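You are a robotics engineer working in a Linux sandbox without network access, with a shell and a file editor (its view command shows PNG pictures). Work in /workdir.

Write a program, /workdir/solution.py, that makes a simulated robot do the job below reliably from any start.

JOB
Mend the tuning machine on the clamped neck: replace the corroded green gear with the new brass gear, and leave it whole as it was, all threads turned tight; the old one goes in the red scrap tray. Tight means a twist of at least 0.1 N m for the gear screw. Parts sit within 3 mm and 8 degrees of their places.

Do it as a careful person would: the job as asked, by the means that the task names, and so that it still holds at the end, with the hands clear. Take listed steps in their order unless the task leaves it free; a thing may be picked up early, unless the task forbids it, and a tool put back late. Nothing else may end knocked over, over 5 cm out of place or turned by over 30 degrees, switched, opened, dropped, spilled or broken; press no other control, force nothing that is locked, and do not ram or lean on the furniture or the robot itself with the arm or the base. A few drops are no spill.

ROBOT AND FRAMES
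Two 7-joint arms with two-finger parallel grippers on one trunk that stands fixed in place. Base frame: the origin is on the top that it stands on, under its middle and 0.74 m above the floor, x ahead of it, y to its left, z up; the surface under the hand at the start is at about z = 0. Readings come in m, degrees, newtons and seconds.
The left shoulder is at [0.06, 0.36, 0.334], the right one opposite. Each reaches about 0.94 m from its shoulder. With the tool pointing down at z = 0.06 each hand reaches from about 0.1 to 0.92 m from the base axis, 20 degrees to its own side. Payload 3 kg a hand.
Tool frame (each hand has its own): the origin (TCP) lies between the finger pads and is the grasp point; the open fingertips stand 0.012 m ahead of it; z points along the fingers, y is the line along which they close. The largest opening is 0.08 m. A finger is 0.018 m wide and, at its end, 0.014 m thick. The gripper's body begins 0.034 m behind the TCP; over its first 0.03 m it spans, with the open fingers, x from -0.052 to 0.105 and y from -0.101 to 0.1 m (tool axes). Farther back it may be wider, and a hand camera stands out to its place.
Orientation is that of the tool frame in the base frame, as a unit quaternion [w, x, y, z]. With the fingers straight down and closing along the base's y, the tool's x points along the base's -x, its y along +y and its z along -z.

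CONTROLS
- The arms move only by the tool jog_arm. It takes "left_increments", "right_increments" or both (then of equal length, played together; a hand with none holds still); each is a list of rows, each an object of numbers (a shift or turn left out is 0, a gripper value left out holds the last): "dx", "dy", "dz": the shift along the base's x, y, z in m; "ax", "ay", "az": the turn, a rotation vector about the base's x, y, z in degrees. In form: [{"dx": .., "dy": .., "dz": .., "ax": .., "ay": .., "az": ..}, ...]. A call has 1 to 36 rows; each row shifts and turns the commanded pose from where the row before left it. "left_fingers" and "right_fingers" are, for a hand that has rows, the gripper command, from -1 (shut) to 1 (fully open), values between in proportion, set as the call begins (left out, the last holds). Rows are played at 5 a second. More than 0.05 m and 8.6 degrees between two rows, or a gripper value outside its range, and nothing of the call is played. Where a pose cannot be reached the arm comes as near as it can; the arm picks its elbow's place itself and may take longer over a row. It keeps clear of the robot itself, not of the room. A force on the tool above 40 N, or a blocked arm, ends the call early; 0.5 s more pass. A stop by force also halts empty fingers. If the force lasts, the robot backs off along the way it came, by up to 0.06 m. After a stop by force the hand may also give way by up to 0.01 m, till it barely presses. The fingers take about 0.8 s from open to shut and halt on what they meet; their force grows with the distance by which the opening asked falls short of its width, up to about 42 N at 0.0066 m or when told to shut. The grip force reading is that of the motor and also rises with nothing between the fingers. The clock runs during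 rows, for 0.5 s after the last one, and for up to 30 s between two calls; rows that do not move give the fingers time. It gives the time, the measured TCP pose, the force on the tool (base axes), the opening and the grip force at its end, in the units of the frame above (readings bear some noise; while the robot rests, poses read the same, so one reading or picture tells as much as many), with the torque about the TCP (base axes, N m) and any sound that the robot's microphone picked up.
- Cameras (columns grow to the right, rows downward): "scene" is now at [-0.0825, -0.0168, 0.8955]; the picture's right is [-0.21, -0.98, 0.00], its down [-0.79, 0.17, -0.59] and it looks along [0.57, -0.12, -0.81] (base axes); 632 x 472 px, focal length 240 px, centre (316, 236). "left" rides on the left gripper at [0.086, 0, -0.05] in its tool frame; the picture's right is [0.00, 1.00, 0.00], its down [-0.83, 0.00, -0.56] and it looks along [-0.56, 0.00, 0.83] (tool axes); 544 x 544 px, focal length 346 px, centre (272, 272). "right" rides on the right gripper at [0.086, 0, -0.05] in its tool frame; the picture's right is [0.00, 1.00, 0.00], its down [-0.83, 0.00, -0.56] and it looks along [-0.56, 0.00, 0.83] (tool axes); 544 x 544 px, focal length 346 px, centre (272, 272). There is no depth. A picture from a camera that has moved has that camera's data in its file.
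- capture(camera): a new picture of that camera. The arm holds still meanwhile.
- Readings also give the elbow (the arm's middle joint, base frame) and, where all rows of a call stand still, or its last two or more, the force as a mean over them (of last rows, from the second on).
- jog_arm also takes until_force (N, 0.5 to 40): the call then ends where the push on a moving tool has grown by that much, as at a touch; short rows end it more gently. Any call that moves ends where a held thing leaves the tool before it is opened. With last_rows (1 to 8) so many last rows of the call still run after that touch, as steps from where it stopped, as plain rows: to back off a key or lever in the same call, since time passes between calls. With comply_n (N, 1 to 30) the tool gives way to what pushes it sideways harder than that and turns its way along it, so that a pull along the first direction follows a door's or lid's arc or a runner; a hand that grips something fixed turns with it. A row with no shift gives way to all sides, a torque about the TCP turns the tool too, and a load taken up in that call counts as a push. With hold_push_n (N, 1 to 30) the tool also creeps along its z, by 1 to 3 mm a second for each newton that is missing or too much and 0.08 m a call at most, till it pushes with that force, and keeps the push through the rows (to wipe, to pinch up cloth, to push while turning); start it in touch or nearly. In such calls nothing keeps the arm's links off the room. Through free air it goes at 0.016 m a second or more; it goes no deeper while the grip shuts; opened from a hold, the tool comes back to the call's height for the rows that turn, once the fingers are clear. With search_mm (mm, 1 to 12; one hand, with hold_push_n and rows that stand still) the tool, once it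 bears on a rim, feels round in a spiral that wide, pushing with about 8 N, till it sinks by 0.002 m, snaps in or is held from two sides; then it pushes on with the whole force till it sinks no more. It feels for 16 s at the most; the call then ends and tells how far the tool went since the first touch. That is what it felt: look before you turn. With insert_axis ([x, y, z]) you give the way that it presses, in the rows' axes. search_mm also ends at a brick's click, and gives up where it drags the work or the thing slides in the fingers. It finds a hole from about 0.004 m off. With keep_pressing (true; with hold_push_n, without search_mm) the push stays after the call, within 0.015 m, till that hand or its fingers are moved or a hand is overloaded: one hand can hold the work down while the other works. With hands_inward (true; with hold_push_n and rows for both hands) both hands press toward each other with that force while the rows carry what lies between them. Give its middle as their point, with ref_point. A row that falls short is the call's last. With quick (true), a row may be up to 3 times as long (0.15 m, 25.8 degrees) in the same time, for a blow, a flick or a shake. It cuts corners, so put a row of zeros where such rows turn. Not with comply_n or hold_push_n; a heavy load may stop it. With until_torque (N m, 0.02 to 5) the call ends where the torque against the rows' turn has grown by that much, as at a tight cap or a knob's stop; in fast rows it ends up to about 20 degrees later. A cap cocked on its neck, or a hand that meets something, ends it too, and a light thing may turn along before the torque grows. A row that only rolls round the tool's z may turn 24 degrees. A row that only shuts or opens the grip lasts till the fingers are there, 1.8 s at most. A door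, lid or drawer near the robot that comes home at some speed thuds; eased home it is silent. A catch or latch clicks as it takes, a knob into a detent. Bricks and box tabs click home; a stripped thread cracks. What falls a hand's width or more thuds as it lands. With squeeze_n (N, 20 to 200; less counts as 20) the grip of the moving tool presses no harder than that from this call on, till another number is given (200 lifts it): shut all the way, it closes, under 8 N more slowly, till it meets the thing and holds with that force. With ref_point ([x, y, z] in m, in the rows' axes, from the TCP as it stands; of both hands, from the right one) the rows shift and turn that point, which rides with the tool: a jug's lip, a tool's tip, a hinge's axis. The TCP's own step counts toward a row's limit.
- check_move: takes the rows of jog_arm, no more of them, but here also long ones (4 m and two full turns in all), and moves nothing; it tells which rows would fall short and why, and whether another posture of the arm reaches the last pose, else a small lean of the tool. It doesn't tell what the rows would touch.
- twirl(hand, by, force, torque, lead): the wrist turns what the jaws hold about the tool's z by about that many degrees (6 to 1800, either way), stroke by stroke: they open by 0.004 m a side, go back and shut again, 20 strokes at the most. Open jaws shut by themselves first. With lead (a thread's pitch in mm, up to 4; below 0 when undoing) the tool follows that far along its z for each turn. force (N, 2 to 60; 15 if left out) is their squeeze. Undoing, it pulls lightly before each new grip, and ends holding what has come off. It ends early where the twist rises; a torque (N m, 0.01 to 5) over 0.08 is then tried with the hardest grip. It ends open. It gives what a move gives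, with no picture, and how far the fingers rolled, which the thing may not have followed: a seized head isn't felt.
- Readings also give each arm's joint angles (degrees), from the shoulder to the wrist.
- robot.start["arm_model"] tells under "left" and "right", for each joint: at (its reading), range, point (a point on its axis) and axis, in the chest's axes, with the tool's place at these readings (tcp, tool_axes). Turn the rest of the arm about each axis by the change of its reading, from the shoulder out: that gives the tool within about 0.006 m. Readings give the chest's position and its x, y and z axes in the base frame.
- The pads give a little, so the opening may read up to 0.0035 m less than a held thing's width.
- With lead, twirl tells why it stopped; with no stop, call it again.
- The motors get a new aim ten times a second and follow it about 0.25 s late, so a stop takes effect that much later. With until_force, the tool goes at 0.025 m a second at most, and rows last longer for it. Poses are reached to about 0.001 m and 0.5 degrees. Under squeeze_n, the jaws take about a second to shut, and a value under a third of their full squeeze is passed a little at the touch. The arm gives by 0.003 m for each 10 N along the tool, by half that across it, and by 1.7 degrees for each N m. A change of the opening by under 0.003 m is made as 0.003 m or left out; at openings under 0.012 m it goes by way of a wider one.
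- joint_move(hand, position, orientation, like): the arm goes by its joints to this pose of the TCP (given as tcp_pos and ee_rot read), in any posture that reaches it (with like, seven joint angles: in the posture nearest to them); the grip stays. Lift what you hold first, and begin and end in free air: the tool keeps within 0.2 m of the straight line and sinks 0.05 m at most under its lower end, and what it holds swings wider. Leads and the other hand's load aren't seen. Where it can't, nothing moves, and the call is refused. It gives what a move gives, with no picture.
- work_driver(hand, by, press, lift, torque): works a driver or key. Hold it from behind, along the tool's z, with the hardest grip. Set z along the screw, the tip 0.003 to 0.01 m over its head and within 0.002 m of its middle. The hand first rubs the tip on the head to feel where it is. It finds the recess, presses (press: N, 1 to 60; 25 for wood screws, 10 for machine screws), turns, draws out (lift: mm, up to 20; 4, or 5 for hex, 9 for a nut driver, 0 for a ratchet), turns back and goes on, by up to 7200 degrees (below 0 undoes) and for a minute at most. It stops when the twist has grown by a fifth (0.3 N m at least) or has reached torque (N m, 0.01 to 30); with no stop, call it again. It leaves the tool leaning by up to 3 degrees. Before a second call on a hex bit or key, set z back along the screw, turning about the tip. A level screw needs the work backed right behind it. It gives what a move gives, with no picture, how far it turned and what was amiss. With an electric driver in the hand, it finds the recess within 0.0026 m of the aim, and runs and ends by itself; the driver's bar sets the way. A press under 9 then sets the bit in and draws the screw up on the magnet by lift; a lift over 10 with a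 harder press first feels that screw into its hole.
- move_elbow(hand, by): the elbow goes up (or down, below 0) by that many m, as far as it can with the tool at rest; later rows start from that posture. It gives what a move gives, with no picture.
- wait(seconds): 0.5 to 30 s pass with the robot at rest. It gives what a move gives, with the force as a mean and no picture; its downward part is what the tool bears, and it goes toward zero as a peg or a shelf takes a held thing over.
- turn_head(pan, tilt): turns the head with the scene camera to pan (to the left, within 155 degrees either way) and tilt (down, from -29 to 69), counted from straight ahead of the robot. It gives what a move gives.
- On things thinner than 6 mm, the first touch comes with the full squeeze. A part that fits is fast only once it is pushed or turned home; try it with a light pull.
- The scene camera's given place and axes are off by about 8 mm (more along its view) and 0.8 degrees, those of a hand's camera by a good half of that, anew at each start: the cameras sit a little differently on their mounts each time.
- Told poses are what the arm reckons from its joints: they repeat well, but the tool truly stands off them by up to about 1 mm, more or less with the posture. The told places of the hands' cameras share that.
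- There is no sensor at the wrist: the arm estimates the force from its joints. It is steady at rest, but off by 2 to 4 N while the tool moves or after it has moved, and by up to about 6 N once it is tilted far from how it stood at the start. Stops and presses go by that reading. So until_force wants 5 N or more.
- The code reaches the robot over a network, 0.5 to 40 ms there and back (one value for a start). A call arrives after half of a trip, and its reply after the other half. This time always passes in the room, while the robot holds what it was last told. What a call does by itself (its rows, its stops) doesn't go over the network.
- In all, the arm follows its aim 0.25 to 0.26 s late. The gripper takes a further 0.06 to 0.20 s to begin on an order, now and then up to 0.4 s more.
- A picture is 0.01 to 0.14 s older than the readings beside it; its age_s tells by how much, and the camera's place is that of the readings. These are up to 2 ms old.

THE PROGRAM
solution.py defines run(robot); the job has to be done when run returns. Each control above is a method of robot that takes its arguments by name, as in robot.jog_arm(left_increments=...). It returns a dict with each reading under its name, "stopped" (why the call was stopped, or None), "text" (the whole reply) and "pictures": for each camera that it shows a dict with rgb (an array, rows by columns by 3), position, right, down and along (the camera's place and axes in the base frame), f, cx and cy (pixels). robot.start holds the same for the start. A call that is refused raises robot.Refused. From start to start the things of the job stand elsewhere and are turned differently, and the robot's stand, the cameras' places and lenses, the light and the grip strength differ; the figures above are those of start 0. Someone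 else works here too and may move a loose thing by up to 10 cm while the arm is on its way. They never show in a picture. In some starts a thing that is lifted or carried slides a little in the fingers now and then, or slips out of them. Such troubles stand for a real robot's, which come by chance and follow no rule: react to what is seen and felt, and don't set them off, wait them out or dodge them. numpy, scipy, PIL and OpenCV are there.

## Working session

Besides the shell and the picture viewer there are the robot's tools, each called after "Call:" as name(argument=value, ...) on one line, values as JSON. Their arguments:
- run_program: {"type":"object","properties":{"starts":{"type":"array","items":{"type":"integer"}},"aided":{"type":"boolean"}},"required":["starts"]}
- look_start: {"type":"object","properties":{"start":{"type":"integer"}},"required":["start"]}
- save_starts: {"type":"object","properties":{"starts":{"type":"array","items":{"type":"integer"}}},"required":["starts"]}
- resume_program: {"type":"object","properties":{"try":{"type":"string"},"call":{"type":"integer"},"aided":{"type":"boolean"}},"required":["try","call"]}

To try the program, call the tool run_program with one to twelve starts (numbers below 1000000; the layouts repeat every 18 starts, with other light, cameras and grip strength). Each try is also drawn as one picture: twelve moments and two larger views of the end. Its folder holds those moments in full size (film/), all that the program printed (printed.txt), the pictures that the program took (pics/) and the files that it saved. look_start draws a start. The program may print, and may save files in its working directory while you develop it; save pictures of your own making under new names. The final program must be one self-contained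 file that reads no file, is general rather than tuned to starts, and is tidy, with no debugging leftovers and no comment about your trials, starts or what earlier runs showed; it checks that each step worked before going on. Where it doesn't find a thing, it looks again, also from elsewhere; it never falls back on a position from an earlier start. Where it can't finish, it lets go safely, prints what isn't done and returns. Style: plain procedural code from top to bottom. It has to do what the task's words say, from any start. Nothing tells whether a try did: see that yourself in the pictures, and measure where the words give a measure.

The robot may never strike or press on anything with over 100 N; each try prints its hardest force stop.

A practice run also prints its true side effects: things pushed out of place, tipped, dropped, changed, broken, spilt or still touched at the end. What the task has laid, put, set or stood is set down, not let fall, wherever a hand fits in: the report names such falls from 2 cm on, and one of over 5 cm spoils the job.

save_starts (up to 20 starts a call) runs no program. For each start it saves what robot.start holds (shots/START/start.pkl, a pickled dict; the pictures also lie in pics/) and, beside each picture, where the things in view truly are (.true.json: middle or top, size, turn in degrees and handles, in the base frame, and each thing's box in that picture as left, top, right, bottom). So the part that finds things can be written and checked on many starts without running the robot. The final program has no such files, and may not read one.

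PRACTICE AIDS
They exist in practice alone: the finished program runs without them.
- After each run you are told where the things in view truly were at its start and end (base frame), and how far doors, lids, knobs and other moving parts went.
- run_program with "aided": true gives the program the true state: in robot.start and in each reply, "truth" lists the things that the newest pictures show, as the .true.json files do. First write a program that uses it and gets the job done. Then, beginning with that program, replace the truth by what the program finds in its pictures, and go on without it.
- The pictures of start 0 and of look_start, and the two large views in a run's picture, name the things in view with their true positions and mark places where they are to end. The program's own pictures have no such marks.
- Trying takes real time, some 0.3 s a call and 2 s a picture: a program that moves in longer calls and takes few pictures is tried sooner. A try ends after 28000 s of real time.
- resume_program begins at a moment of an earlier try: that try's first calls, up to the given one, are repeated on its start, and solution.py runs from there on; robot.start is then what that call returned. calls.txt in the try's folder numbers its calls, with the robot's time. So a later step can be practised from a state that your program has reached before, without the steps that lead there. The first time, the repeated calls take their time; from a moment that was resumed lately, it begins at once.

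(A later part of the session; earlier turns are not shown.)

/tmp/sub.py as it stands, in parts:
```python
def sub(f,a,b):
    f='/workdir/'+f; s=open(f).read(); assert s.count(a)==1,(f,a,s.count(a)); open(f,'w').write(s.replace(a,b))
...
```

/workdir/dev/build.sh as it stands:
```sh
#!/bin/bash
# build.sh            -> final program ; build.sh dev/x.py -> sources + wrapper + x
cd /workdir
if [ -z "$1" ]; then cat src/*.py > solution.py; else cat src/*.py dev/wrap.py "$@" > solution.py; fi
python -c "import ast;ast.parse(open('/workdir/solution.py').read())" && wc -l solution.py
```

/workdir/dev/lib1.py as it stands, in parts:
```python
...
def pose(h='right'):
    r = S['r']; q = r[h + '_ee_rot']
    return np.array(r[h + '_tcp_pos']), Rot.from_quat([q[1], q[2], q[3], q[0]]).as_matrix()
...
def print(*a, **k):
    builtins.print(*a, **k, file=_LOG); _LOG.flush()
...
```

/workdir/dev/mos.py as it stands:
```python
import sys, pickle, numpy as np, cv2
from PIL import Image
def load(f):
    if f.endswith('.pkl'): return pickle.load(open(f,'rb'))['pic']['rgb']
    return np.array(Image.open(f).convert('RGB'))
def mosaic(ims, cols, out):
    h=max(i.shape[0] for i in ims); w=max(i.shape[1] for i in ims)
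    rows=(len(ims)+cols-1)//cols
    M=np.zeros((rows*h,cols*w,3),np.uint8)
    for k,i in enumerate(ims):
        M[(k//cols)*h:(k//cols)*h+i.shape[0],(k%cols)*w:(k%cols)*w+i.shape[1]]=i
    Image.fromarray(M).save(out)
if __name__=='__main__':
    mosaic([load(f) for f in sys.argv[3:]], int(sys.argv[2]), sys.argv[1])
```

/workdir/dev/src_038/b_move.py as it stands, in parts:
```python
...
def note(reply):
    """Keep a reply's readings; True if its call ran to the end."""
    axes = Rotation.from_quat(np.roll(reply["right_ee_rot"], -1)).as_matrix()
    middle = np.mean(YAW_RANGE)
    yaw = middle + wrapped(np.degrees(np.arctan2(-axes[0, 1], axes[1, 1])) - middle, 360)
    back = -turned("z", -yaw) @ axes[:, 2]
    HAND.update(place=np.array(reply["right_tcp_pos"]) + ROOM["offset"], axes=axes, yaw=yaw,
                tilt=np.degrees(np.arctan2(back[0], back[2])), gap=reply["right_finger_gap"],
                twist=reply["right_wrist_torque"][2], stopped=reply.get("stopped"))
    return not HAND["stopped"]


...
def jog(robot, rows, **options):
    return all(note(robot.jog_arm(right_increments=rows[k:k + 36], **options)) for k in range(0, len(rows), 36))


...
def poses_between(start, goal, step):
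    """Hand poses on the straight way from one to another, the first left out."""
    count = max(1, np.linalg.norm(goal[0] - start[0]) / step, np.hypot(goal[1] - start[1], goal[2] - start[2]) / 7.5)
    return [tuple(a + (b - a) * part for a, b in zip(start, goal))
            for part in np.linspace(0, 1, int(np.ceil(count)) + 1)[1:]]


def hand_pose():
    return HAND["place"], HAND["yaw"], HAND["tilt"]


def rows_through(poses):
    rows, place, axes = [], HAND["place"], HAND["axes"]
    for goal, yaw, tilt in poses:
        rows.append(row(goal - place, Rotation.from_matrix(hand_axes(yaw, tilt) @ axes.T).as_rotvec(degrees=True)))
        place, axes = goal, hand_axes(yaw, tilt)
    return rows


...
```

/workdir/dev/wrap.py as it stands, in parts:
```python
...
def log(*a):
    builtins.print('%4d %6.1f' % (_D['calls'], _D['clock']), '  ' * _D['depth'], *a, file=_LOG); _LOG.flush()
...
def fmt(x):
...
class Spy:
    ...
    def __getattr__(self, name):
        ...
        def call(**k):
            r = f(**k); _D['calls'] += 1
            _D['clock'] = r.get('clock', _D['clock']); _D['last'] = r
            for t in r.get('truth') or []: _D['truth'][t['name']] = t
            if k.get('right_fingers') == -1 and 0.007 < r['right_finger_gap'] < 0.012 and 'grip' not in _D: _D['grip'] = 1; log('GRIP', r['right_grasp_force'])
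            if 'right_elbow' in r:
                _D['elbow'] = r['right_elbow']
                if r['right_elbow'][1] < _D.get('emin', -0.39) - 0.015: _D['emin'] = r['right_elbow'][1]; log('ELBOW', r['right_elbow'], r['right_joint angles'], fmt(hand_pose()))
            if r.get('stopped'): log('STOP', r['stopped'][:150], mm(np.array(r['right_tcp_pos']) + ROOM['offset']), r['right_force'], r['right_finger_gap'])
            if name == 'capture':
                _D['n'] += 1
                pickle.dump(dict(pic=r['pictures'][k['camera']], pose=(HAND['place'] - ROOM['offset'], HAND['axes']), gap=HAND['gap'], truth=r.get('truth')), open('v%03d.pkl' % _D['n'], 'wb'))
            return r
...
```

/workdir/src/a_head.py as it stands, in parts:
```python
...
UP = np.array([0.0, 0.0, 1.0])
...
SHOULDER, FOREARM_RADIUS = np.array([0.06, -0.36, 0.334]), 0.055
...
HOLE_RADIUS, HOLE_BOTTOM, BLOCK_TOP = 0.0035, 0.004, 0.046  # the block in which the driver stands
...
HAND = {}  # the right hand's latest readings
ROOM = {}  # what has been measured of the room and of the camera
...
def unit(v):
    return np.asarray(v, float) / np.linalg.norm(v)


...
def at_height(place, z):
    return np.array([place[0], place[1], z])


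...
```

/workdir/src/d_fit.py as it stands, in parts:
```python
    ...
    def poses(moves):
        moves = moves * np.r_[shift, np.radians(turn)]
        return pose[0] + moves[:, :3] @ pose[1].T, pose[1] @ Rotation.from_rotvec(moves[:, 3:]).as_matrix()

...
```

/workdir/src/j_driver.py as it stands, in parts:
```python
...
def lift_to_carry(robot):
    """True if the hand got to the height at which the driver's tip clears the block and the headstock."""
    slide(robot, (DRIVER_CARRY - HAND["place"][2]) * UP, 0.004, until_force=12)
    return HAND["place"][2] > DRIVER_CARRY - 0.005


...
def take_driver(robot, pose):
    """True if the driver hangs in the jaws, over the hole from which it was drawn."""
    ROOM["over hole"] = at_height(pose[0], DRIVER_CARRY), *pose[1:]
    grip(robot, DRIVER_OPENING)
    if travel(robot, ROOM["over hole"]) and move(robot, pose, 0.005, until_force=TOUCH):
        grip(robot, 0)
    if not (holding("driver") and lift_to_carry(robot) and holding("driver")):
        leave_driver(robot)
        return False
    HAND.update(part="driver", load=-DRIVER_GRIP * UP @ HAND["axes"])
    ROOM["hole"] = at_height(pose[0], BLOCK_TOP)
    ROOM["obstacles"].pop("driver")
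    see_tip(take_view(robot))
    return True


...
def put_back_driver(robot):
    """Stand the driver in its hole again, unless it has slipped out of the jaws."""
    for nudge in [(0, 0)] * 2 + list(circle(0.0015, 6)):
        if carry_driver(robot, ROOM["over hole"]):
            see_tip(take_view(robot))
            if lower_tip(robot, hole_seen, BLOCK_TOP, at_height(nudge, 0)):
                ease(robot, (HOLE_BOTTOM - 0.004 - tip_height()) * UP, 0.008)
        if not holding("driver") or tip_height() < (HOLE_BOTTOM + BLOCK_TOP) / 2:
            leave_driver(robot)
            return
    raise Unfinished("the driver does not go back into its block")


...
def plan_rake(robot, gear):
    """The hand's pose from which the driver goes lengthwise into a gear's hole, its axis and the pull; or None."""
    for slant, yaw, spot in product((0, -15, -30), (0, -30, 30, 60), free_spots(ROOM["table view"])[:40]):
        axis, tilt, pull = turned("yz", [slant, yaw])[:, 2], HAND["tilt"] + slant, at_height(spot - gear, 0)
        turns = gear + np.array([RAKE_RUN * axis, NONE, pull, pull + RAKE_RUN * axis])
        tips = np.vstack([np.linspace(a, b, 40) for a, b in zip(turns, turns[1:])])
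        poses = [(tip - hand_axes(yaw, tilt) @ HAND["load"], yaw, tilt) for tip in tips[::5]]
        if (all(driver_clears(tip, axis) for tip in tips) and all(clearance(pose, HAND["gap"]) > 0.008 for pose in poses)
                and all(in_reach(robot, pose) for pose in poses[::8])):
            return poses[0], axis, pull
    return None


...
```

```bash
cd /workdir && for r in 44 3 54; do echo == $r; sed 's/(right hand): //; s/the force on the tool changed by as much as was asked[^(]*/TOUCH /; s/stopped in //; s/; the commanded pose is now the measured one//; s/   */  /g' runs/040_start$r/log.txt | grep -v -E "> locate|part_in_views|> pick_up" | cut -c1-190; done
```

```text
== 44
  69  77.1  < locate  -> [[(-89.3 -83.6 4.0), h-43.9 l0.0], [v19, v20, v21]]
  83  94.3  STOP row 19 TOUCH (0.8 0.5 91.4) [-0.8, 1.8, 2.9] 0.0
  85  96.1  === TARGET (-60, -31)
  97  108.2  < locate  -> [[(-89.4 -83.7 4.0), h-43.9 l0.0], [v25, v26, v27]]
 121  136.9  = plan_rake  (-89.4 -83.7 6.0) -> [[(-153.7 -83.9 242.3), 0, -4.556], (-889.0 105.9 965.9), (-601.1 159.2 0.0)]
 125  152.4  STOP row 19 TOUCH (-121.4 -83.5 124.5) [-0.5, 1.6, 1.6] 0.025
 143  184.0  STOP row 22 TOUCH (-336.6 -88.8 132.6) [1.1, 2.3, 3.3] 0.025
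 145  191.5  === RECOVER
 166  213.3  < locate  -> [[(-61.3 -34.2 4.0), h-47.0 l0.0], [v39, v40, v41]]
 166  213.3  TRUE new brass gear (-62.2 -33.1 4.0) -136.0 0
 166  213.3  = plan_grasp  new gear [(-61.3 -34.2 4.0), h-47.0 l0.0] -> None
 166  213.3  > rake_out  new gear (-61.3 -34.2 4.0)
 190  242.7  = plan_rake  (-61.3 -34.2 6.0) -> [[(-125.5 -33.5 242.2), 0, -4.672], (-889.0 105.9 965.9), (-698.9 81.8 0.0)]
 192  247.2  STOP row 9 the held thing left the tool (-124.7 -34.1 242.0) [-1.3, 1.6, 1.6] 0.0
 196  252.6  < rake_out  -> None
 196  252.6  < pick_up  -> False
 206  263.5  < locate  -> [[(-61.4 -34.0 4.0), h43.3 l0.0], [v46, v47, v48]]
 206  263.5  TRUE new brass gear (-62.2 -33.1 4.0) -136.0 0
 206  263.5  = plan_grasp  new gear [(-61.4 -34.0 4.0), h43.3 l0.0] -> None
 206  263.5  > rake_out  new gear (-61.4 -34.0 4.0)
 217  278.2  === UNFINISHED the hand cannot get at the new gear
 217  278.2  TRUE new brass gear (-62.2 -33.1 4.0) -136.0 0
== 3
  69  73.6  < locate  -> [[(-102.7 -91.4 4.0), h-16.8 l0.0], [v19, v20, v21]]
  79  87.7  STOP row 20 TOUCH (0.1 0.2 91.0) [-0.7, 0.9, 1.6] 0.0
  81  89.4  === TARGET (-56, -13)
  95  103.3  < locate  -> [[(-102.5 -91.4 4.0), h-16.8 l0.0], [v24, v25, v26]]
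 119  131.4  = plan_rake  (-102.5 -91.4 6.0) -> [[(-224.2 -92.7 218.3), 0, -19.68], (-1128.5 104.6 866.0), (-582.1 183.4 0.0)]
 122  134.5  STOP row 1 the held thing left the tool (-222.9 -92.4 217.2) [-0.5, -2.0, -0.1] 0.0
 129  152.8  === RECOVER
 139  162.9  < locate  -> [[(-102.7 -91.5 4.0), h-16.9 l0.0], [v31, v32, v33]]
 139  162.9  TRUE new brass gear (-101.5 -91.4 4.0) 164.0 0
 140  162.9  = plan_grasp  new gear [(-102.7 -91.5 4.0), h-16.9 l0.0] -> [[(-102.7 -91.5 13.3), 29.64, 0], (-102.7 -91.5 48.3), 0.037]
 147  174.0  = take_hold  new gear [(-102.7 -91.5 4.0), h-16.9 l0.0] [[(-102.7 -91.5 13.3), 29.64, 0], (-102.7 -91.5 48.3), 0.037] -> True
 148  176.3  < pick_up  -> True
 148  176.3  > set_down  new gear  (-44462.1 46271.1 136166.4)
 154  184.4  STOP row 12 TOUCH (-130.3 -59.9 13.7) [-0.2, 0.1, 1.3] 0.0271
 156  186.6  < set_down  -> True
 156  186.6  === OK
 156  186.6  === TARGET (-85, -149)
 166  195.8  < locate  -> [[(-130.8 -60.7 4.0), h-0.1 l0.0], [v35, v36, v37]]
== 54
  71  75.1  < locate  -> [[(-78.3 12.9 4.0), h-3.1 l0.0], [v19, v20, v21]]
  85  91.7  STOP row 19 TOUCH (-0.1 -0.1 91.1) [-0.5, 1.7, 0.6] 0.0
  87  93.5  === TARGET (-43, 32)
 101  107.2  < locate  -> [[(-78.2 12.9 4.0), h-3.1 l0.0], [v25, v26, v27]]
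 126  135.8  = plan_rake  (-78.2 12.9 6.0) -> [[(-78.2 11.5 250.8), 0, 10.25], (-629.2 205.0 1000.0), (-593.8 224.5 0.0)]
 130  152.5  STOP row 23 TOUCH (-78.8 11.5 128.3) [0.4, 0.1, -0.3] 0.0269
 145  180.8  STOP row 21 TOUCH (-335.8 -91.2 132.4) [0.9, 0.6, 1.0] 0.0267
 147  188.2  === RECOVER
 170  211.5  < locate  -> [[(-46.9 30.3 4.0), h-19.7 l0.0], [v38, v39, v40]]
 170  211.5  TRUE new brass gear (-47.2 30.0 4.0) -19.0 0
 170  211.5  = plan_grasp  new gear [(-46.9 30.3 4.0), h-19.7 l0.0] -> None
 170  211.5  > rake_out  new gear (-46.9 30.3 4.0)
 194  240.2  = plan_rake  (-46.9 30.3 6.0) -> [[(-49.2 30.9 249.4), 0, 10.34], (-629.2 205.0 1000.0), (-712.4 96.2 0.0)]
 198  255.5  STOP row 14 TOUCH (-49.4 31.3 130.4) [-0.4, -0.3, 0.7] 0.0265
 217  290.5  STOP row 20 TOUCH (-337.8 -90.6 132.7) [0.2, -1.7, 1.9] 0.0264
 219  297.9  < rake_out  -> None
 219  297.9  < pick_up  -> False
 229  307.6  < locate  -> [[(-128.7 -76.1 4.0), h-7.6 l0.0], [v49, v50, v51]]
 229  307.6  TRUE new brass gear (-128.2 -76.0 4.0) -7.0 0
 230  307.6  = plan_grasp  new gear [(-128.7 -76.1 4.0), h-7.6 l0.0] -> [[(-128.7 -76.1 13.3), 39.47, 0], (-128.7 -76.1 48.3), 0.037]
 237  319.0  = take_hold  new gear [(-128.7 -76.1 4.0), h-7.6 l0.0] [[(-128.7 -76.1 13.3), 39.47, 0], (-128.7 -76.1 48.3), 0.037] -> True
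 238  321.3  < pick_up  -> True
 238  321.3  > set_down  new gear  (-43982.1 46852.1 136647.1)
 242  327.0  STOP row 12 TOUCH (-129.3 -79.1 13.9) [-0.8, 1.1, 2.0] 0.027
 244  329.2  < set_down  -> True
 244  329.2  === OK
 244  329.2  === TARGET (-58, -21)
 255  339.0  < locate  -> [[(-127.9 -80.8 4.0), h-1.6 l0.0], [v53, v54, v55]]
 279  367.1  = plan_rake  (-127.9 -80.8 6.0) -> [[(-253.2 -81.6 214.7), 0, -20.14], (-1129.2 205.0 866.0), (-559.5 265.3 0.0)]
 283  382.6  STOP row 23 TOUCH (-191.3 -80.9 110.1) [-0.7, 0.5, 0.2] 0.026
 295  411.4  STOP row 16 TOUCH (-337.9 -90.1 132.5) [0.3, 0.2, 1.3] 0.0257
 297  418.6  === RECOVER
 317  438.6  < locate  -> [[(-60.7 -23.1 4.0), h-2.1 l0.0], [v65, v66, v67]]
 317  438.6  TRUE new brass gear (-60.2 -23.0 4.0) -1.0 0
 317  438.6  = plan_grasp  new gear [(-60.7 -23.1 4.0), h-2.1 l0.0] -> None
 317  438.6  > rake_out  new gear (-60.7 -23.1 4.0)
 341  467.1  = plan_rake  (-60.7 -23.1 6.0) -> [[(-118.6 -56.7 240.3), 30, -4.649], (-853.4 75.6 965.9), (-698.6 149.6 0.0)]
 345  483.4  STOP row 17 TOUCH (-89.1 -40.5 125.2) [-1.9, 0.7, 0.5] 0.0262
 364  514.6  STOP row 16 TOUCH (-340.0 -88.0 137.1) [1.7, -1.1, -3.8] 0.0258
 366  521.6  < rake_out  -> None
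 366  521.6  < pick_up  -> False
 376  531.7  < locate  -> [[(-124.4 -74.6 4.0), h44.2 l0.0], [v76, v77, v78]]
 376  531.7  TRUE new brass gear (-124.2 -75.0 4.0) -8.0 0
 377  531.7  = plan_grasp  new gear [(-124.4 -74.6 4.0), h44.2 l0.0] -> [[(-124.4 -74.6 13.3), 39.47, 0], (-124.4 -74.6 48.3), 0.037]
 384  542.9  = take_hold  new gear [(-124.4 -74.6 4.0), h44.2 l0.0] [[(-124.4 -74.6 13.3), 39.47, 0], (-124.4 -74.6 48.3), 0.037] -> True
 385  545.2  < pick_up  -> True
 385  545.2  > set_down  new gear  (-5766.8 85067.4 174862.4)
 389  552.1  STOP row 13 TOUCH (-130.4 -78.2 14.1) [-0.7, 0.7, -1.0] 0.027
 391  554.3  < set_down  -> True
 391  554.3  === OK
 391  554.3  === TARGET (-35, -29)
 401  562.8  < locate  -> [[(-131.1 -78.0 4.0), h36.0 l0.0], [v80, v81, v82]]
 425  590.7  = plan_rake  (-131.1 -78.0 6.0) -> [[(-162.5 -130.2 243.7), 60, -4.666], (-758.7 -19.2 965.9), (-533.4 254.3 0.0)]
 429  606.3  STOP row 19 TOUCH (-146.1 -100.5 125.5) [-0.6, 1.5, -0.7] 0.0248
 431  612.9  ELBOW [0.2332, -0.423, 0.604] [-39.2, 22.9, 47.5, 133.4, -25.9, 30.3, -32.2] [(-146.3 -101.2 127.3), 60.21, -4.878]
 444  637.5  STOP row 21 TOUCH (-332.2 -89.4 133.1) [0.4, 1.2, -0.1] 0.0248
 446  644.7  === RECOVER
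 468  666.5  < locate  -> [[(-39.5 -30.0 4.0), h8.4 l0.0], [v93, v94, v95]]
 468  666.5  TRUE new brass gear (-39.2 -30.0 4.0) -81.0 0
 468  666.5  = plan_grasp  new gear [(-39.5 -30.0 4.0), h8.4 l0.0] -> None
 468  666.5  > rake_out  new gear (-39.5 -30.0 4.0)
 492  695.4  = plan_rake  (-39.5 -30.0 6.0) -> [[(-70.9 -82.3 243.4), 60, -4.509], (-758.7 -19.2 965.9), (-719.7 156.6 0.0)]
 496  713.4  STOP row 21 TOUCH (-53.7 -53.7 125.7) [1.8, -0.7, -2.2] 0.0253
 499  724.3  ELBOW [0.055, -0.491, 0.6329] [-123.5, 28.8, 124.0, 151.8, -28.1, 45.9, -36.6] [(-145.2 -102.9 127.0), 60.05, -4.705]
 501  727.7  ELBOW [-0.0512, -0.5689, 0.5589] [-131.1, 57.0, 139.7, 169.7, -28.4, 71.1, 49.9] [(-159.1 -129.5 243.0), 60.05, -4.663]
 513  741.9  ELBOW [-0.003, -0.5981, 0.5491] [-121.8, 55.0, 119.8, 174.0, -47.6, 63.0, 58.6] [(-336.0 -89.2 200.2), -11.41, 9.924]
 513  741.9  STOP row 21 the arm was blocked (forearm on something outside) (-337.0 -89.2 172.2) [0.8, 0.1, 0.2] 0.0248
 514  743.2  STOP row 2 the arm was blocked (forearm on something outside) (-338.4 -89.0 173.1) [1.9, 0.1, 0.2] 0.0248
 515  744.0  STOP row 2 the arm was blocked (forearm on something outside) (-339.4 -89.0 173.5) [1.8, 0.0, 0.5] 0.0248
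 516  744.5  STOP row 1 the arm was blocked (forearm on something outside) (-339.8 -88.7 173.5) [1.8, 0.3, 0.0] 0.0248
 517  745.2  STOP row 1 the arm was blocked (forearm on something outside) (-339.9 -88.7 173.5) [1.9, 0.9, 0.0] 0.0248
 518  746.0  STOP row 2 the arm was blocked (forearm on something outside) (-340.2 -88.9 174.1) [0.1, 2.1, 0.1] 0.0248
 519  746.8  STOP row 2 the arm was blocked (forearm on something outside) (-340.2 -89.7 174.0) [-0.4, 0.8, 0.1] 0.0248
 520  747.3  STOP row 1 the arm was blocked (forearm on something outside) (-340.5 -89.5 173.9) [-0.3, 1.0, -0.7] 0.0248
 520  747.3  === UNFINISHED the driver does not go back into its block
 520  747.3  TRUE new brass gear (-126.2 -75.0 4.0) -90.0 0
 521  747.8  STOP row 1 the arm was blocked (forearm on something outside) (-340.6 -89.4 173.9) [-0.4, 0.9, -0.9] 0.0248
 522  748.3  STOP row 1 the arm was blocked (forearm on something outside) (-340.7 -89.4 173.9) [-0.4, 1.0, -0.6] 0.0248
 523  749.3  STOP row 1 the arm was blocked (forearm on something outside) (-340.7 -89.3 173.9) [-0.5, 1.0, -0.8] 0.0248
 524  749.8  STOP row 1 the arm was blocked (forearm on something outside) (-340.7 -89.3 173.9) [-0.5, 0.9, -0.9] 0.0248
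 525  750.3  STOP row 1 the arm was blocked (forearm on something outside) (-340.7 -89.3 173.9) [-0.4, 1.0, -0.9] 0.0248
 526  750.8  STOP row 1 the arm was blocked (forearm on something outside) (-340.7 -89.3 173.9) [-0.3, 1.0, -0.8] 0.0248
 527  751.9  STOP row 1 the arm was blocked (forearm on something outside) (-340.6 -89.2 173.9) [-0.4, 1.0, -0.9] 0.0248
 528  752.4  STOP row 1 the arm was blocked (forearm on something outside) (-340.6 -89.2 173.9) [-0.4, 1.0, -0.7] 0.0248
 529  752.9  STOP row 1 the arm was blocked (forearm on something outside) (-340.6 -89.2 173.9) [-0.4, 1.0, -0.7] 0.0248
 530  753.6  STOP row 1 the arm was blocked (forearm on something outside) (-340.6 -89.2 173.9) [-0.4, 1.0, -0.8] 0.0309
 532  755.2  STOP row 1 the arm was blocked (forearm on something outside) (-340.7 -89.4 173.9) [-0.1, 1.1, -0.7] 0.0309
```

```bash
cd /workdir && python - <<'E'
import sys; sys.path.insert(0,'dev')
from sub import *
sub('src/b_move.py','''                twist=reply["right_wrist_torque"][2], stopped=reply.get("stopped"))''','''                twist=reply["right_wrist_torque"][2], stopped=reply.get("stopped"),
                posture={"position": list(reply["right_tcp_pos"]), "orientation": list(reply["right_ee_rot"]),
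                         "like": list(reply["right_joint angles"])})''')
sub('src/j_driver.py','''    ROOM["hole"] = at_height(pose[0], BLOCK_TOP)
''','''    ROOM.update(hole=at_height(pose[0], BLOCK_TOP), posture=HAND["posture"])
''')
sub('src/j_driver.py','''    for nudge in [(0, 0)] * 2''','''    if lift_to_carry(robot):
        with suppress(robot.Refused):  # along a straight way the elbow may swing out; by the joints it cannot
            note(robot.joint_move(hand="right", **ROOM["posture"]))
    for nudge in [(0, 0)] * 2''')
sub('src/j_driver.py','(0, -30, 30, 60)','(0, -30, 30)')
sub('dev/wrap.py',"            r = f(**k); _D['calls'] += 1\n","""            if name == 'joint_move':
                pickle.dump((self.start['arm_model'], self.start['chest position'], HAND['posture'], k, HAND['load'], HAND['axes'], ROOM), open('jm%d.pkl' % _D['calls'], 'wb')); log('JM', HAND['posture']['like'], k['like'])
            r = f(**k); _D['calls'] += 1
            if name == 'joint_move': log('JM done', r['right_joint angles'], r['right_elbow'], r['right_finger_gap'])
""")
E
sed -i 's/^TARGETS = .*/TARGETS = {(-90, -83): [(-100, -121), (-45, -5)], (-78, 13): [(-58, -21), (-20, 28)], (-73, -95): [(-57, -36), (-50, -150)], (-118, -59): [(-88, -110), (-31, -35)]}/' dev/rake.py; dev/build.sh dev/rake.py; python - <<'E'
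import pickle
s=pickle.load(open('/workdir/shots/0/start.pkl','rb')); print(s['arm_model']['right'])
E
```

```text
1540 solution.py
{'at': [-5.65, -45.65, -0.71, 157.5, -0.36, 68.03, -5.95], 'range': [[-164.0, 164.0], [-99.0, 99.0], [-164.0, 164.0], [6.0, 174.0], [-164.0, 164.0], [-33.0, 179.0], [-209.0, 119.0]], 'point': [[0.06, -0.36, 0.0], [0.06, -0.36, 0.0], [-0.1649, -0.3378, 0.2209], [-0.1076, -0.3445, 0.2799], [0.2774, -0.3853, 0.2135], [0.2774, -0.3853, 0.2135], [0.3651, -0.3942, 0.1067]], 'axis': [[0.0, 0.0, 1.0], [0.0984, 0.9951, 0.0], [-0.7116, 0.0704, 0.6991], [0.107, 0.9942, 0.0089], [0.9231, -0.0961, -0.3723], [0.1047, 0.9945, 0.003], [0.0023, 0.0028, -1.0]], 'slides': [False, False, False, False, False, False, False], 'tcp': [0.3654, -0.3939, 0.0067], 'tool_axes': [[-1.0, 0.0011, -0.0023], [0.0011, 1.0, 0.0028], [0.0023, 0.0028, -1.0]]}
```

Call:
run_program(starts=[26,54,6,47], aided=true)

```text
start 26: the program ran to its end; ended at 443 s after 316 calls; force stops 0; side effects: none; picture: runs/041_start26/film.png
truly, at the start (base frame, m): new brass gear middle [0.54, -0.189, 0.004], turned -133.0 degrees; thick gear washer middle [0.629, -0.105, 0.072], turned 180.0 degrees; gear screw middle [0.629, -0.105, 0.071], turned -180.0 degrees; corroded green gear middle [0.629, -0.105, 0.066], turned 180.0 degrees; tray top [0.501, 0.005, 0.004], turned 54.0 degrees; leaflet middle [0.411, -0.388, 0.133], turned -171.0 degrees; green cross screwdriver middle [0.294, -0.196, 0.082], turned -180.0 degrees; red scrap tray middle [0.501, 0.005, 0.011], turned 54.0 degrees
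truly, at the end (base frame, m): new brass gear middle [0.583, -0.114, 0.004], turned 179.0 degrees; thick gear washer middle [0.629, -0.105, 0.072], turned 180.0 degrees; gear screw middle [0.629, -0.105, 0.071], turned -180.0 degrees; corroded green gear middle [0.629, -0.105, 0.066], turned 180.0 degrees; tray top [0.501, 0.005, 0.004], turned 54.0 degrees; green cross screwdriver middle [0.295, -0.195, 0.082], turned 169.0 degrees; leaflet middle [0.411, -0.388, 0.133], turned -171.0 degrees; red scrap tray middle [0.501, 0.005, 0.011], turned 54.0 degrees

start 54: the program ran to its end; ended at 404 s after 305 calls; force stops 0; side effects: none; picture: runs/041_start54/film.png
truly, at the start (base frame, m): new brass gear middle [0.551, -0.192, 0.004], turned -3.0 degrees; thick gear washer middle [0.629, -0.205, 0.072], turned 180.0 degrees; gear screw middle [0.629, -0.205, 0.071], turned 180.0 degrees; corroded green gear middle [0.629, -0.205, 0.066], turned 180.0 degrees; tray top [0.401, -0.208, 0.004], turned -172.0 degrees; leaflet middle [0.408, -0.5, 0.133], turned -173.0 degrees; green cross screwdriver middle [0.294, -0.296, 0.082], turned 180.0 degrees; red scrap tray middle [0.401, -0.208, 0.011], turned -172.0 degrees
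truly, at the end (base frame, m): new brass gear middle [0.498, -0.105, 0.004], turned 0.0 degrees; thick gear washer middle [0.629, -0.205, 0.072], turned 180.0 degrees; gear screw middle [0.629, -0.205, 0.071], turned 180.0 degrees; corroded green gear middle [0.629, -0.205, 0.066], turned 180.0 degrees; tray top [0.401, -0.208, 0.004], turned -172.0 degrees; green cross screwdriver middle [0.293, -0.294, 0.082], turned 179.0 degrees; leaflet middle [0.408, -0.5, 0.133], turned -173.0 degrees; red scrap tray middle [0.401, -0.208, 0.011], turned -172.0 degrees

start 6: the program ran to its end; ended at 494 s after 356 calls; force stops 0; side effects: none; picture: runs/041_start6/film.png
truly, at the start (base frame, m): new brass gear middle [0.505, -0.35, 0.004], turned -76.0 degrees; thick gear washer middle [0.579, -0.255, 0.072], turned 180.0 degrees; gear screw middle [0.579, -0.255, 0.071], turned -180.0 degrees; corroded green gear middle [0.579, -0.255, 0.066], turned 180.0 degrees; tray top [0.502, -0.21, 0.004], turned -56.0 degrees; leaflet middle [0.349, -0.589, 0.133], turned 174.0 degrees; green cross screwdriver middle [0.244, -0.346, 0.082], turned -180.0 degrees; red scrap tray middle [0.502, -0.21, 0.011], turned -56.0 degrees
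truly, at the end (base frame, m): new brass gear middle [0.45, -0.316, 0.004], turned -90.0 degrees; thick gear washer middle [0.579, -0.255, 0.072], turned 180.0 degrees; gear screw middle [0.579, -0.255, 0.071], turned -180.0 degrees; corroded green gear middle [0.579, -0.255, 0.066], turned 180.0 degrees; tray top [0.502, -0.21, 0.004], turned -56.0 degrees; green cross screwdriver middle [0.246, -0.344, 0.082], turned -169.0 degrees; red scrap tray middle [0.502, -0.21, 0.011], turned -56.0 degrees; leaflet middle [0.349, -0.589, 0.133], turned 174.0 degrees

start 47: the program ran to its end; ended at 570 s after 397 calls; force stops 0; side effects: none; picture: runs/041_start47/film.png
truly, at the start (base frame, m): new brass gear middle [0.512, -0.115, 0.004], turned 18.0 degrees; thick gear washer middle [0.629, -0.055, 0.072], turned 180.0 degrees; gear screw middle [0.629, -0.055, 0.071], turned -180.0 degrees; corroded green gear middle [0.629, -0.055, 0.066], turned 180.0 degrees; tray top [0.419, 0.024, 0.004], turned 69.0 degrees; leaflet middle [0.399, -0.345, 0.133], turned -178.0 degrees; green cross screwdriver middle [0.294, -0.146, 0.082], turned -180.0 degrees; red scrap tray middle [0.419, 0.024, 0.011], turned 69.0 degrees
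truly, at the end (base frame, m): new brass gear middle [0.499, -0.113, 0.004], turned 180.0 degrees; thick gear washer middle [0.629, -0.055, 0.072], turned -180.0 degrees; gear screw middle [0.629, -0.055, 0.071], turned -180.0 degrees; corroded green gear middle [0.629, -0.055, 0.066], turned 180.0 degrees; tray top [0.419, 0.024, 0.004], turned 69.0 degrees; green cross screwdriver middle [0.296, -0.145, 0.082], turned 176.0 degrees; leaflet middle [0.399, -0.345, 0.133], turned -178.0 degrees; red scrap tray middle [0.419, 0.024, 0.011], turned 69.0 degrees
```

```bash
cd /workdir && export OMP_NUM_THREADS=1 OPENBLAS_NUM_THREADS=1; for r in 26 54 6 47; do echo == $r; sed 's/(right hand): //; s/stopped in //; s/; the commanded pose is now the measured one//; s/   */  /g' runs/041_start$r/log.txt | grep -E "===|ELBOW|STOP|TRUE|SHORT|< locate|JM done" | grep -v "changed by as" | cut -c1-130; done; cat > dev/jm.py <<'E'
import sys; sys.path.insert(0,'/workdir/dev')
exec(open('/workdir/dev/off.py').read())
for f in sorted(glob.glob('/workdir/runs/%s*/jm*.pkl'%sys.argv[1])):
    model,chest,p0,k,load,axes,room=pickle.load(open(f,'rb')); m=model['right']
    def fk(q):
        p=np.array(m['tcp']); A=np.array(m['tool_axes']).T
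        for j in range(6,-1,-1):
            Rj=Rotation.from_rotvec(np.array(m['axis'][j])*np.radians(q[j]-m['at'][j])).as_matrix(); c=np.array(m['point'][j])
            p=c+Rj@(p-c); A=Rj@A
        return p+chest,A
    a,b=np.array(p0['like']),np.array(k['like']); P=[fk(a+(b-a)*t) for t in np.linspace(0,1,21)]
    pos=np.array([p for p,A in P]); tip=np.array([p+A@load for p,A in P]); d=unit(pos[-1]-pos[0]); side=np.cross(UP,d)
    print(f[14:], a.round(), 'err %.1f'%(1e3*np.linalg.norm(pos[0]-p0['position'])), 'z',(pos[:,2].min()*1e3).round(),(pos[:,2].max()*1e3).round(),'tip min',(tip[:,2].min()*1e3).round(),'side',(((pos-pos[0])@side).min()*1e3).round(),(((pos-pos[0])@side).max()*1e3).round())
E
python dev/jm.py 041
```

```text
== 26
  69  73.8  < locate  -> [[(-89.0 -83.9 4.0), h-43.6 l0.0], [v19, v20, v21]]
  81  89.7  === TARGET (-100, -121)
  93  101.7  < locate  -> [[(-89.0 -83.8 4.0), h-43.4 l0.0], [v24, v25, v26]]
 126  155.1  JM done [17.0, -38.6, 15.7, 166.0, 18.0, 60.4, 26.7] [-0.0762, -0.3778, 0.6308] 0.0263
 140  182.9  === RECOVER
 161  205.2  < locate  -> [[(-103.5 -118.3 4.0), h-38.3 l0.0], [v37, v38, v39]]
 161  205.2  TRUE new brass gear (-103.6 -117.9 4.0) -128.0 0
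 194  259.8  JM done [15.7, -37.7, 16.2, 165.3, 19.2, 60.6, 30.4] [-0.0717, -0.3729, 0.633] 0.0268
 218  298.0  < locate  -> [[(-130.6 -64.2 4.0), h-35.1 l0.0], [v47, v48, v49]]
 218  298.0  TRUE new brass gear (-131.6 -63.9 4.0) -125.0 0
 236  326.0  === OK
 236  326.0  === TARGET (-45, -5)
 246  335.2  < locate  -> [[(-130.3 -60.4 4.0), h-0.1 l0.0], [v51, v52, v53]]
 280  397.1  ELBOW [0.152, -0.4991, 0.6151] [-82.3, 35.2, 118.9, 150.2, -44.7, 55.1, 89.7] [(-145.5 52.6 243.5), -30.06, -19.98]
 280  397.1  STOP row 7 the arm was blocked (forearm on something outside) (-237.1 -17.9 243.5) [1.2, -3.3, -1.4] 0.0255
 282  398.7  STOP row 2 the arm was blocked (forearm on something outside) (-245.1 -22.0 241.9) [0.9, -1.7, -1.5] 0.0252
 284  400.2  STOP row 2 the arm was blocked (forearm on something outside) (-245.3 -22.5 242.6) [1.4, -2.2, -2.0] 0.0252
 286  401.7  STOP row 2 the arm was blocked (forearm on something outside) (-246.1 -22.2 242.7) [2.5, -1.4, -0.3] 0.0252
 288  403.2  STOP row 2 the arm was blocked (forearm on something outside) (-246.9 -22.0 243.5) [2.0, -0.5, -1.6] 0.0252
 290  404.7  STOP row 2 the arm was blocked (forearm on something outside) (-247.6 -22.0 242.9) [2.0, -2.3, -0.8] 0.0252
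 292  406.2  STOP row 2 the arm was blocked (forearm on something outside) (-248.1 -21.9 242.5) [1.3, -2.3, -0.6] 0.0252
 294  407.7  STOP row 2 the arm was blocked (forearm on something outside) (-248.9 -21.5 242.8) [0.6, -1.3, 0.8] 0.0252
 294  407.7  === UNFINISHED the driver does not go back into its block
 294  407.7  TRUE new brass gear (-46.6 -8.9 4.0) 179.0 0
 296  408.5  JM done [16.2, -38.0, 16.2, 165.5, 18.6, 60.3, 28.8] [-0.073, -0.375, 0.6321] 0.025
== 54
  71  76.1  < locate  -> [[(-78.3 13.1 4.0), h-2.7 l0.0], [v19, v20, v21]]
  87  94.4  === TARGET (-58, -21)
 101  108.5  < locate  -> [[(-78.2 13.0 4.0), h-2.8 l0.0], [v25, v26, v27]]
 135  162.8  JM done [-27.7, -60.3, 44.2, 168.8, 37.4, 78.1, -18.7] [-0.13, -0.195, 0.5421] 0.0248
 153  191.4  === RECOVER
 174  213.0  < locate  -> [[(-58.9 -18.9 4.0), h0.0 l0.0], [v39, v40, v41]]
 174  213.0  TRUE new brass gear (-58.2 -19.0 4.0) 0.0 0
 207  271.3  JM done [-28.3, -60.9, 45.6, 168.3, 38.3, 79.1, -18.0] [-0.13, -0.19, 0.5379] 0.0248
 235  310.8  < locate  -> [[(-127.8 20.8 4.0), h23.1 l0.0], [v50, v51, v52]]
 235  310.8  TRUE new brass gear (-128.2 21.0 4.0) 23.0 0
 250  333.1  === OK
 250  333.1  === TARGET (-20, 28)
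 262  343.9  < locate  -> [[(-130.8 100.5 4.0), h-0.4 l0.0], [v54, v55, v56]]
 285  373.7  JM done [-27.0, -60.6, 44.2, 168.6, 37.3, 78.7, -16.4] [-0.1331, -0.1969, 0.541] 0.0248
== 6
  61  72.8  ELBOW [0.2899, -0.4051, 0.561] [-19.8, 32.4, 25.5, 111.0, -10.3, 74.6, 12.2] [(-107.4 30.1 160.1), -0.06736, 34.19]
  64  75.0  ELBOW [0.2831, -0.4211, 0.5651] [-23.3, 31.3, 22.9, 111.5, -11.8, 74.4, 6.8] [(-30.6 -64.8 104.3), -0.04161, 34.44]
  70  79.6  < locate  -> [[(-74.2 -94.8 4.0), h13.6 l0.0], [v19, v20, v21]]
  84  96.7  === TARGET (-57, -36)
  97  109.3  < locate  -> [[(-74.3 -94.9 4.0), h13.6 l0.0], [v25, v26, v27]]
 132  163.5  JM done [-16.0, -44.3, 23.3, 167.4, 10.4, 84.8, -15.3] [-0.0909, -0.2829, 0.613] 0.026
 150  193.3  === RECOVER
 172  215.1  < locate  -> [[(-56.3 -40.6 4.0), h32.2 l0.0], [v39, v40, v41]]
 172  215.1  TRUE new brass gear (-55.4 -40.9 4.0) -57.0 0
 207  271.4  JM done [-14.3, -44.0, 22.6, 167.4, 9.4, 84.4, -15.7] [-0.0918, -0.2891, 0.614] 0.0257
 235  310.7  < locate  -> [[(-127.1 -59.7 4.0), h39.8 l0.0], [v50, v51, v52]]
 235  310.7  TRUE new brass gear (-126.4 -59.9 4.0) -50.0 0
 253  337.5  === OK
 253  337.5  === TARGET (-50, -150)
 263  346.6  < locate  -> [[(-130.6 -60.6 4.0), h-0.4 l0.0], [v54, v55, v56]]
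 298  403.2  JM done [-15.3, -46.2, 27.6, 167.5, 9.3, 84.3, -23.9] [-0.1011, -0.276, 0.606] 0.0267
 312  431.1  === RECOVER
 324  445.9  ELBOW [0.295, -0.4381, 0.5469] [-28.0, 36.1, 29.8, 105.9, -16.4, 78.1, 10.4] [(-133.8 -60.5 105.9), 0.1146, -0.000458
 335  454.5  < locate  -> [[(-52.6 -147.2 4.0), h-4.9 l0.0], [v67, v68, v69]]
 335  454.5  TRUE new brass gear (-52.4 -146.9 4.0) -95.0 0
 339  464.7  ELBOW [0.2018, -0.468, 0.6079] [-53.6, 20.3, 37.5, 137.1, -136.2, 2.8, -65.2] [(-57.2 -147.5 111.1), -0.0001146, -0.1
 340  467.6  ELBOW [0.229, -0.511, 0.5689] [-54.9, 31.7, 38.6, 135.6, -143.9, 11.9, -62.5] [(-51.7 -147.9 111.0), 179.9, 30.13]
 344  473.4  ELBOW [0.2431, -0.536, 0.54] [-55.5, 38.8, 38.3, 133.8, -147.0, 16.3, -63.3] [(-53.5 -146.7 51.3), 179.7, 30.13]
 354  489.4  === OK
 356  494.1  ELBOW [-0.051, -0.559, 0.5679] [-133.0, 54.5, 138.9, 161.3, -55.3, 44.7, -139.3] [(-129.8 -59.4 51.0), 184.5, 30.05]
== 47
  71  74.2  < locate  -> [[(-117.6 -60.5 4.0), h17.9 l0.0], [v19, v20, v21]]
  83  90.6  === TARGET (-88, -110)
  97  104.5  < locate  -> [[(-117.6 -60.5 4.0), h18.1 l0.0], [v24, v25, v26]]
 130  158.2  JM done [24.2, -31.3, 15.5, 161.0, 16.9, 58.2, 27.8] [-0.0371, -0.379, 0.645] 0.0248
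 144  185.5  === RECOVER
 165  206.7  < locate  -> [[(-93.1 -108.5 4.0), h12.3 l0.0], [v37, v38, v39]]
 165  206.7  TRUE new brass gear (-94.1 -108.1 4.0) 13.0 0
 198  261.4  JM done [22.2, -30.9, 17.4, 160.7, 18.5, 58.2, 29.6] [-0.037, -0.373, 0.6461] 0.0248
 222  298.8  < locate  -> [[(-128.2 -61.4 4.0), h-2.2 l0.0], [v47, v48, v49]]
 222  298.8  TRUE new brass gear (-129.1 -60.1 4.0) -2.0 0
 240  327.4  === OK
 240  327.4  === TARGET (-31, -35)
 251  337.1  < locate  -> [[(-130.9 -58.9 4.0), h-0.2 l0.0], [v51, v52, v53]]
 284  393.3  JM done [21.7, -30.7, 18.0, 160.4, 18.2, 58.4, 29.3] [-0.037, -0.371, 0.6461] 0.0248
 298  420.8  === RECOVER
 320  444.5  < locate  -> [[(-37.1 -36.5 4.0), h-28.9 l0.0], [v64, v65, v66]]
 320  444.5  TRUE new brass gear (-38.1 -35.1 4.0) -119.0 0
 353  501.7  JM done [20.7, -30.7, 18.9, 160.2, 19.1, 58.7, 28.5] [-0.038, -0.368, 0.646] 0.0248
 377  539.2  < locate  -> [[(-127.5 -59.2 4.0), h44.7 l0.0], [v74, v75, v76]]
 377  539.2  TRUE new brass gear (-128.1 -58.1 4.0) -135.0 0
 395  565.9  === OK
041_start26/jm125.pkl [  6.   1.   9. 129.   2.  59.  14.] err 0.4 z 242.0 262.0 tip min 112.0 side -20.0 0.0
041_start26/jm193.pkl [  9.   1.  14. 130.   4.  59.  20.] err 0.5 z 242.0 260.0 tip min 113.0 side -13.0 0.0
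041_start26/jm278.pkl [-45.   8.  86. 133. -39.  46.  98.] err 0.1 z 199.0 244.0 tip min 86.0 side -0.0 45.0
041_start26/jm295.pkl [-83.  37. 120. 152. -45.  57.  88.] err 0.6 z 102.0 244.0 tip min -8.0 side -17.0 43.0
041_start47/jm129.pkl [ 12.   6.   9. 124.   3.  60.  20.] err 0.5 z 242.0 260.0 tip min 112.0 side -22.0 0.0
041_start47/jm197.pkl [ 14.   4.  13. 126.   4.  59.  26.] err 0.9 z 242.0 257.0 tip min 112.0 side -14.0 0.0
041_start47/jm283.pkl [ 14.  20.  12. 104.   0.  66.  26.] err 0.9 z 242.0 274.0 tip min 113.0 side -31.0 0.0
041_start47/jm352.pkl [ 12.   4.  15. 126.   4.  59.  26.] err 0.6 z 243.0 258.0 tip min 113.0 side -14.0 0.0
041_start54/jm134.pkl [-42. -52.  71. 157.  66.  44. -23.] err 0.5 z 242.0 243.0 tip min 114.0 side -0.0 5.0
041_start54/jm206.pkl [-20. -57.  65. 165.  60.  44.  -7.] err 0.5 z 237.0 243.0 tip min 110.0 side 0.0 12.0
041_start54/jm284.pkl [-29. -62.  46. 168.  39.  80. -18.] err 0.3 z 243.0 244.0 tip min 114.0 side -0.0 0.0
041_start6/jm131.pkl [-21. -10.  29. 140.   8.  64.   3.] err 0.8 z 241.0 249.0 tip min 110.0 side -0.0 3.0
041_start6/jm206.pkl [-25.  -2.  30. 132.   3.  79.   3.] err 0.3 z 241.0 257.0 tip min 110.0 side -4.0 0.0
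041_start6/jm297.pkl [-34.  13.  31. 115.  -8.  84.   1.] err 0.5 z 242.0 275.0 tip min 112.0 side -30.0 0.0
```

```bash
cd /workdir && sed -n 268,281p runs/041_start26/calls.txt | tr '\n' ';' && cat > dev/elb2.py <<'E'
def swivel():
    r = _D['last']; w = HAND['place'] - 0.21 * HAND['axes'][:, 2] - SHOULDER
    return (np.array(r['right_elbow']) - SHOULDER) @ unit(np.cross(w, UP))
def st(tag):
    r = _D['last']; log(tag, np.round(r['right_joint angles']), r['right_elbow'], 'sw %.3f' % swivel(), fmt(hand_pose()), r['right_finger_gap'])
def run(robot):
    robot = Spy(robot)
    ROOM.update(pickle.load(open('/workdir/runs/%s/room.pkl' % RUN, 'rb'))); HAND['part'] = None
    note(robot.start); note(robot.wait(seconds=0.5)); st('start')
    for k in range(2):
        note(robot.move_elbow(hand='right', by=0.1)); st('elbow'); log(_D['last']['text'][:200])
    goal = GOAL(); poses = poses_between(hand_pose(), goal, 0.025)
    for k in range(0, len(poses), 2):
        jog(robot, rows_through(poses[k:k + 2])); st('move')
E
echo "RUN='041_start26'; GOAL=lambda: (ROOM['origin'] + [-0.335, -0.091, 0.243], 0, 10)" > dev/_a.py; dev/build.sh dev/elb2.py dev/_a.py
```

```text
268 365.2 s check_move;269 365.3 s check_move;270 365.3 s check_move;271 366.0 s jog_arm;272 367.8 s jog_arm;273 375.5 s jog_arm;274 380.4 s jog_arm;275 381.1 s jog_arm;276 386.9 s jog_arm;277 391.4 s jog_arm;278 393.4 s jog_arm;279 394.1 s jog_arm;280 397.1 s jog_arm;281 397.8 s jog_arm;1522 solution.py
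```

Call:
resume_program(try="runs/041_start26", call=278, aided=true)

```text
start 26: the program crashed; ended at 400 s after 7 calls; force stops 0; side effects: tm driver is still touched; picture: runs/042_start26/film.png
truly, at the start (base frame, m): new brass gear middle [0.54, -0.189, 0.004], turned -133.0 degrees; thick gear washer middle [0.629, -0.105, 0.072], turned 180.0 degrees; gear screw middle [0.629, -0.105, 0.071], turned -180.0 degrees; corroded green gear middle [0.629, -0.105, 0.066], turned 180.0 degrees; tray top [0.501, 0.005, 0.004], turned 54.0 degrees; leaflet middle [0.411, -0.388, 0.133], turned -171.0 degrees; green cross screwdriver middle [0.294, -0.196, 0.082], turned -180.0 degrees; red scrap tray middle [0.501, 0.005, 0.011], turned 54.0 degrees
truly, at the end (base frame, m): new brass gear middle [0.583, -0.114, 0.004], turned 179.0 degrees; thick gear washer middle [0.629, -0.105, 0.072], turned 180.0 degrees; gear screw middle [0.629, -0.105, 0.071], turned -180.0 degrees; corroded green gear middle [0.629, -0.105, 0.066], turned 180.0 degrees; tray top [0.501, 0.005, 0.004], turned 54.0 degrees; green cross screwdriver middle [0.405, -0.124, 0.192], turned 167.0 degrees; red scrap tray middle [0.501, 0.005, 0.011], turned 54.0 degrees; leaflet middle [0.411, -0.388, 0.133], turned -171.0 degrees
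Traceback (most recent call last):
  File "solution.py", line 1521, in run
    jog(robot, rows_through(poses[k:k + 2])); st('move')
    ~~~^^^^^^^^^^^^^^^^^^^^^^^^^^^^^^^^^^^^^
  File "solution.py", line 147, in jog
    return all(note(robot.jog_arm(right_increments=rows[k:k + 36], **options)) for k in range(0, len(rows), 36))
  File "solution.py", line 147, in <genexpr>
    return all(note(robot.jog_arm(right_increments=rows[k:k + 36], **options)) for k in range(0, len(rows), 36))
                    ~~~~~~~~~~~~~^^^^^^^^^^^^^^^^^^^^^^^^^^^^^^^^^^^^^^^^^^^^
  File "solution.py", line 1475, in call
    r = f(**k); _D['calls'] += 1
Refused: row 1 steps farther than a row can; nothing moved
```

```bash
cd /workdir && cut -c1-260 runs/042_start26/log.txt
```

```text
   1  394.4  start [-45.   8.  86. 133. -39.  46.  98.] [0.1552, -0.338, 0.6461] sw 0.050 [(-145.6 52.6 243.3), -30.06, -19.98] 0.0255
   2  395.2  elbow [-45.   8.  86. 133. -39.  46.  98.] [0.1552, -0.338, 0.6461] sw 0.050 [(-145.6 52.6 243.3), -30.06, -19.98] 0.0255
   2  395.2  clock: 395.2
left_tcp_pos: [0.4502, 0.3801, 0.35]
left_ee_rot: [0.0, 0.0, 1.0, 0.0]
left_force: [0.7, -0.5, 0.1]
left_wrist_torque: [0.1, -0.02, 0.17]
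left_finger_gap: 0.0801
left_grasp_force: 0.0
lef
   3  396.1  elbow [-45.   8.  86. 133. -39.  46.  98.] [0.1552, -0.338, 0.6461] sw 0.050 [(-145.6 52.6 243.3), -30.06, -19.98] 0.0255
   3  396.1  clock: 396.1
left_tcp_pos: [0.4502, 0.3801, 0.35]
left_ee_rot: [0.0, 0.0, 1.0, 0.0]
left_force: [0.6, -0.4, 0.1]
left_wrist_torque: [0.09, -0.02, 0.17]
left_finger_gap: 0.0801
left_grasp_force: 0.0
le
   4  397.1  ELBOW [0.167, -0.4201, 0.6367] [-69.1, 22.0, 108.8, 140.7, -45.6, 49.9, 95.1] [(-145.6 52.6 243.3), -30.06, -19.98]
   4  397.1  move [-69.  22. 109. 141. -46.  50.  95.] [0.167, -0.4201, 0.6367] sw 0.116 [(-183.2 23.4 243.8), -23.94, -13.83] 0.0255
   5  398.0  ELBOW [0.166, -0.485, 0.616] [-76.8, 33.7, 114.9, 147.2, -47.7, 54.9, 89.9] [(-183.2 23.4 243.8), -23.94, -13.83]
   5  398.0  move [-77.  34. 115. 147. -48.  55.  90.] [0.166, -0.485, 0.616] sw 0.164 [(-221.2 -4.7 243.7), -17.9, -8.052] 0.0252
   6  399.8  STOP stopped in row 2 (right hand): the arm was blocked (forearm on something outside); the commanded pose is now the measured one (-236.6 -15.3 242.3) [2.7, -1.7, -2.7] 0.0252
   6  399.8  move [-82.  36. 118. 150. -46.  54.  86.] [0.1539, -0.4992, 0.614] sw 0.167 [(-236.6 -15.3 242.3), -14.96, -6.016] 0.0252
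```

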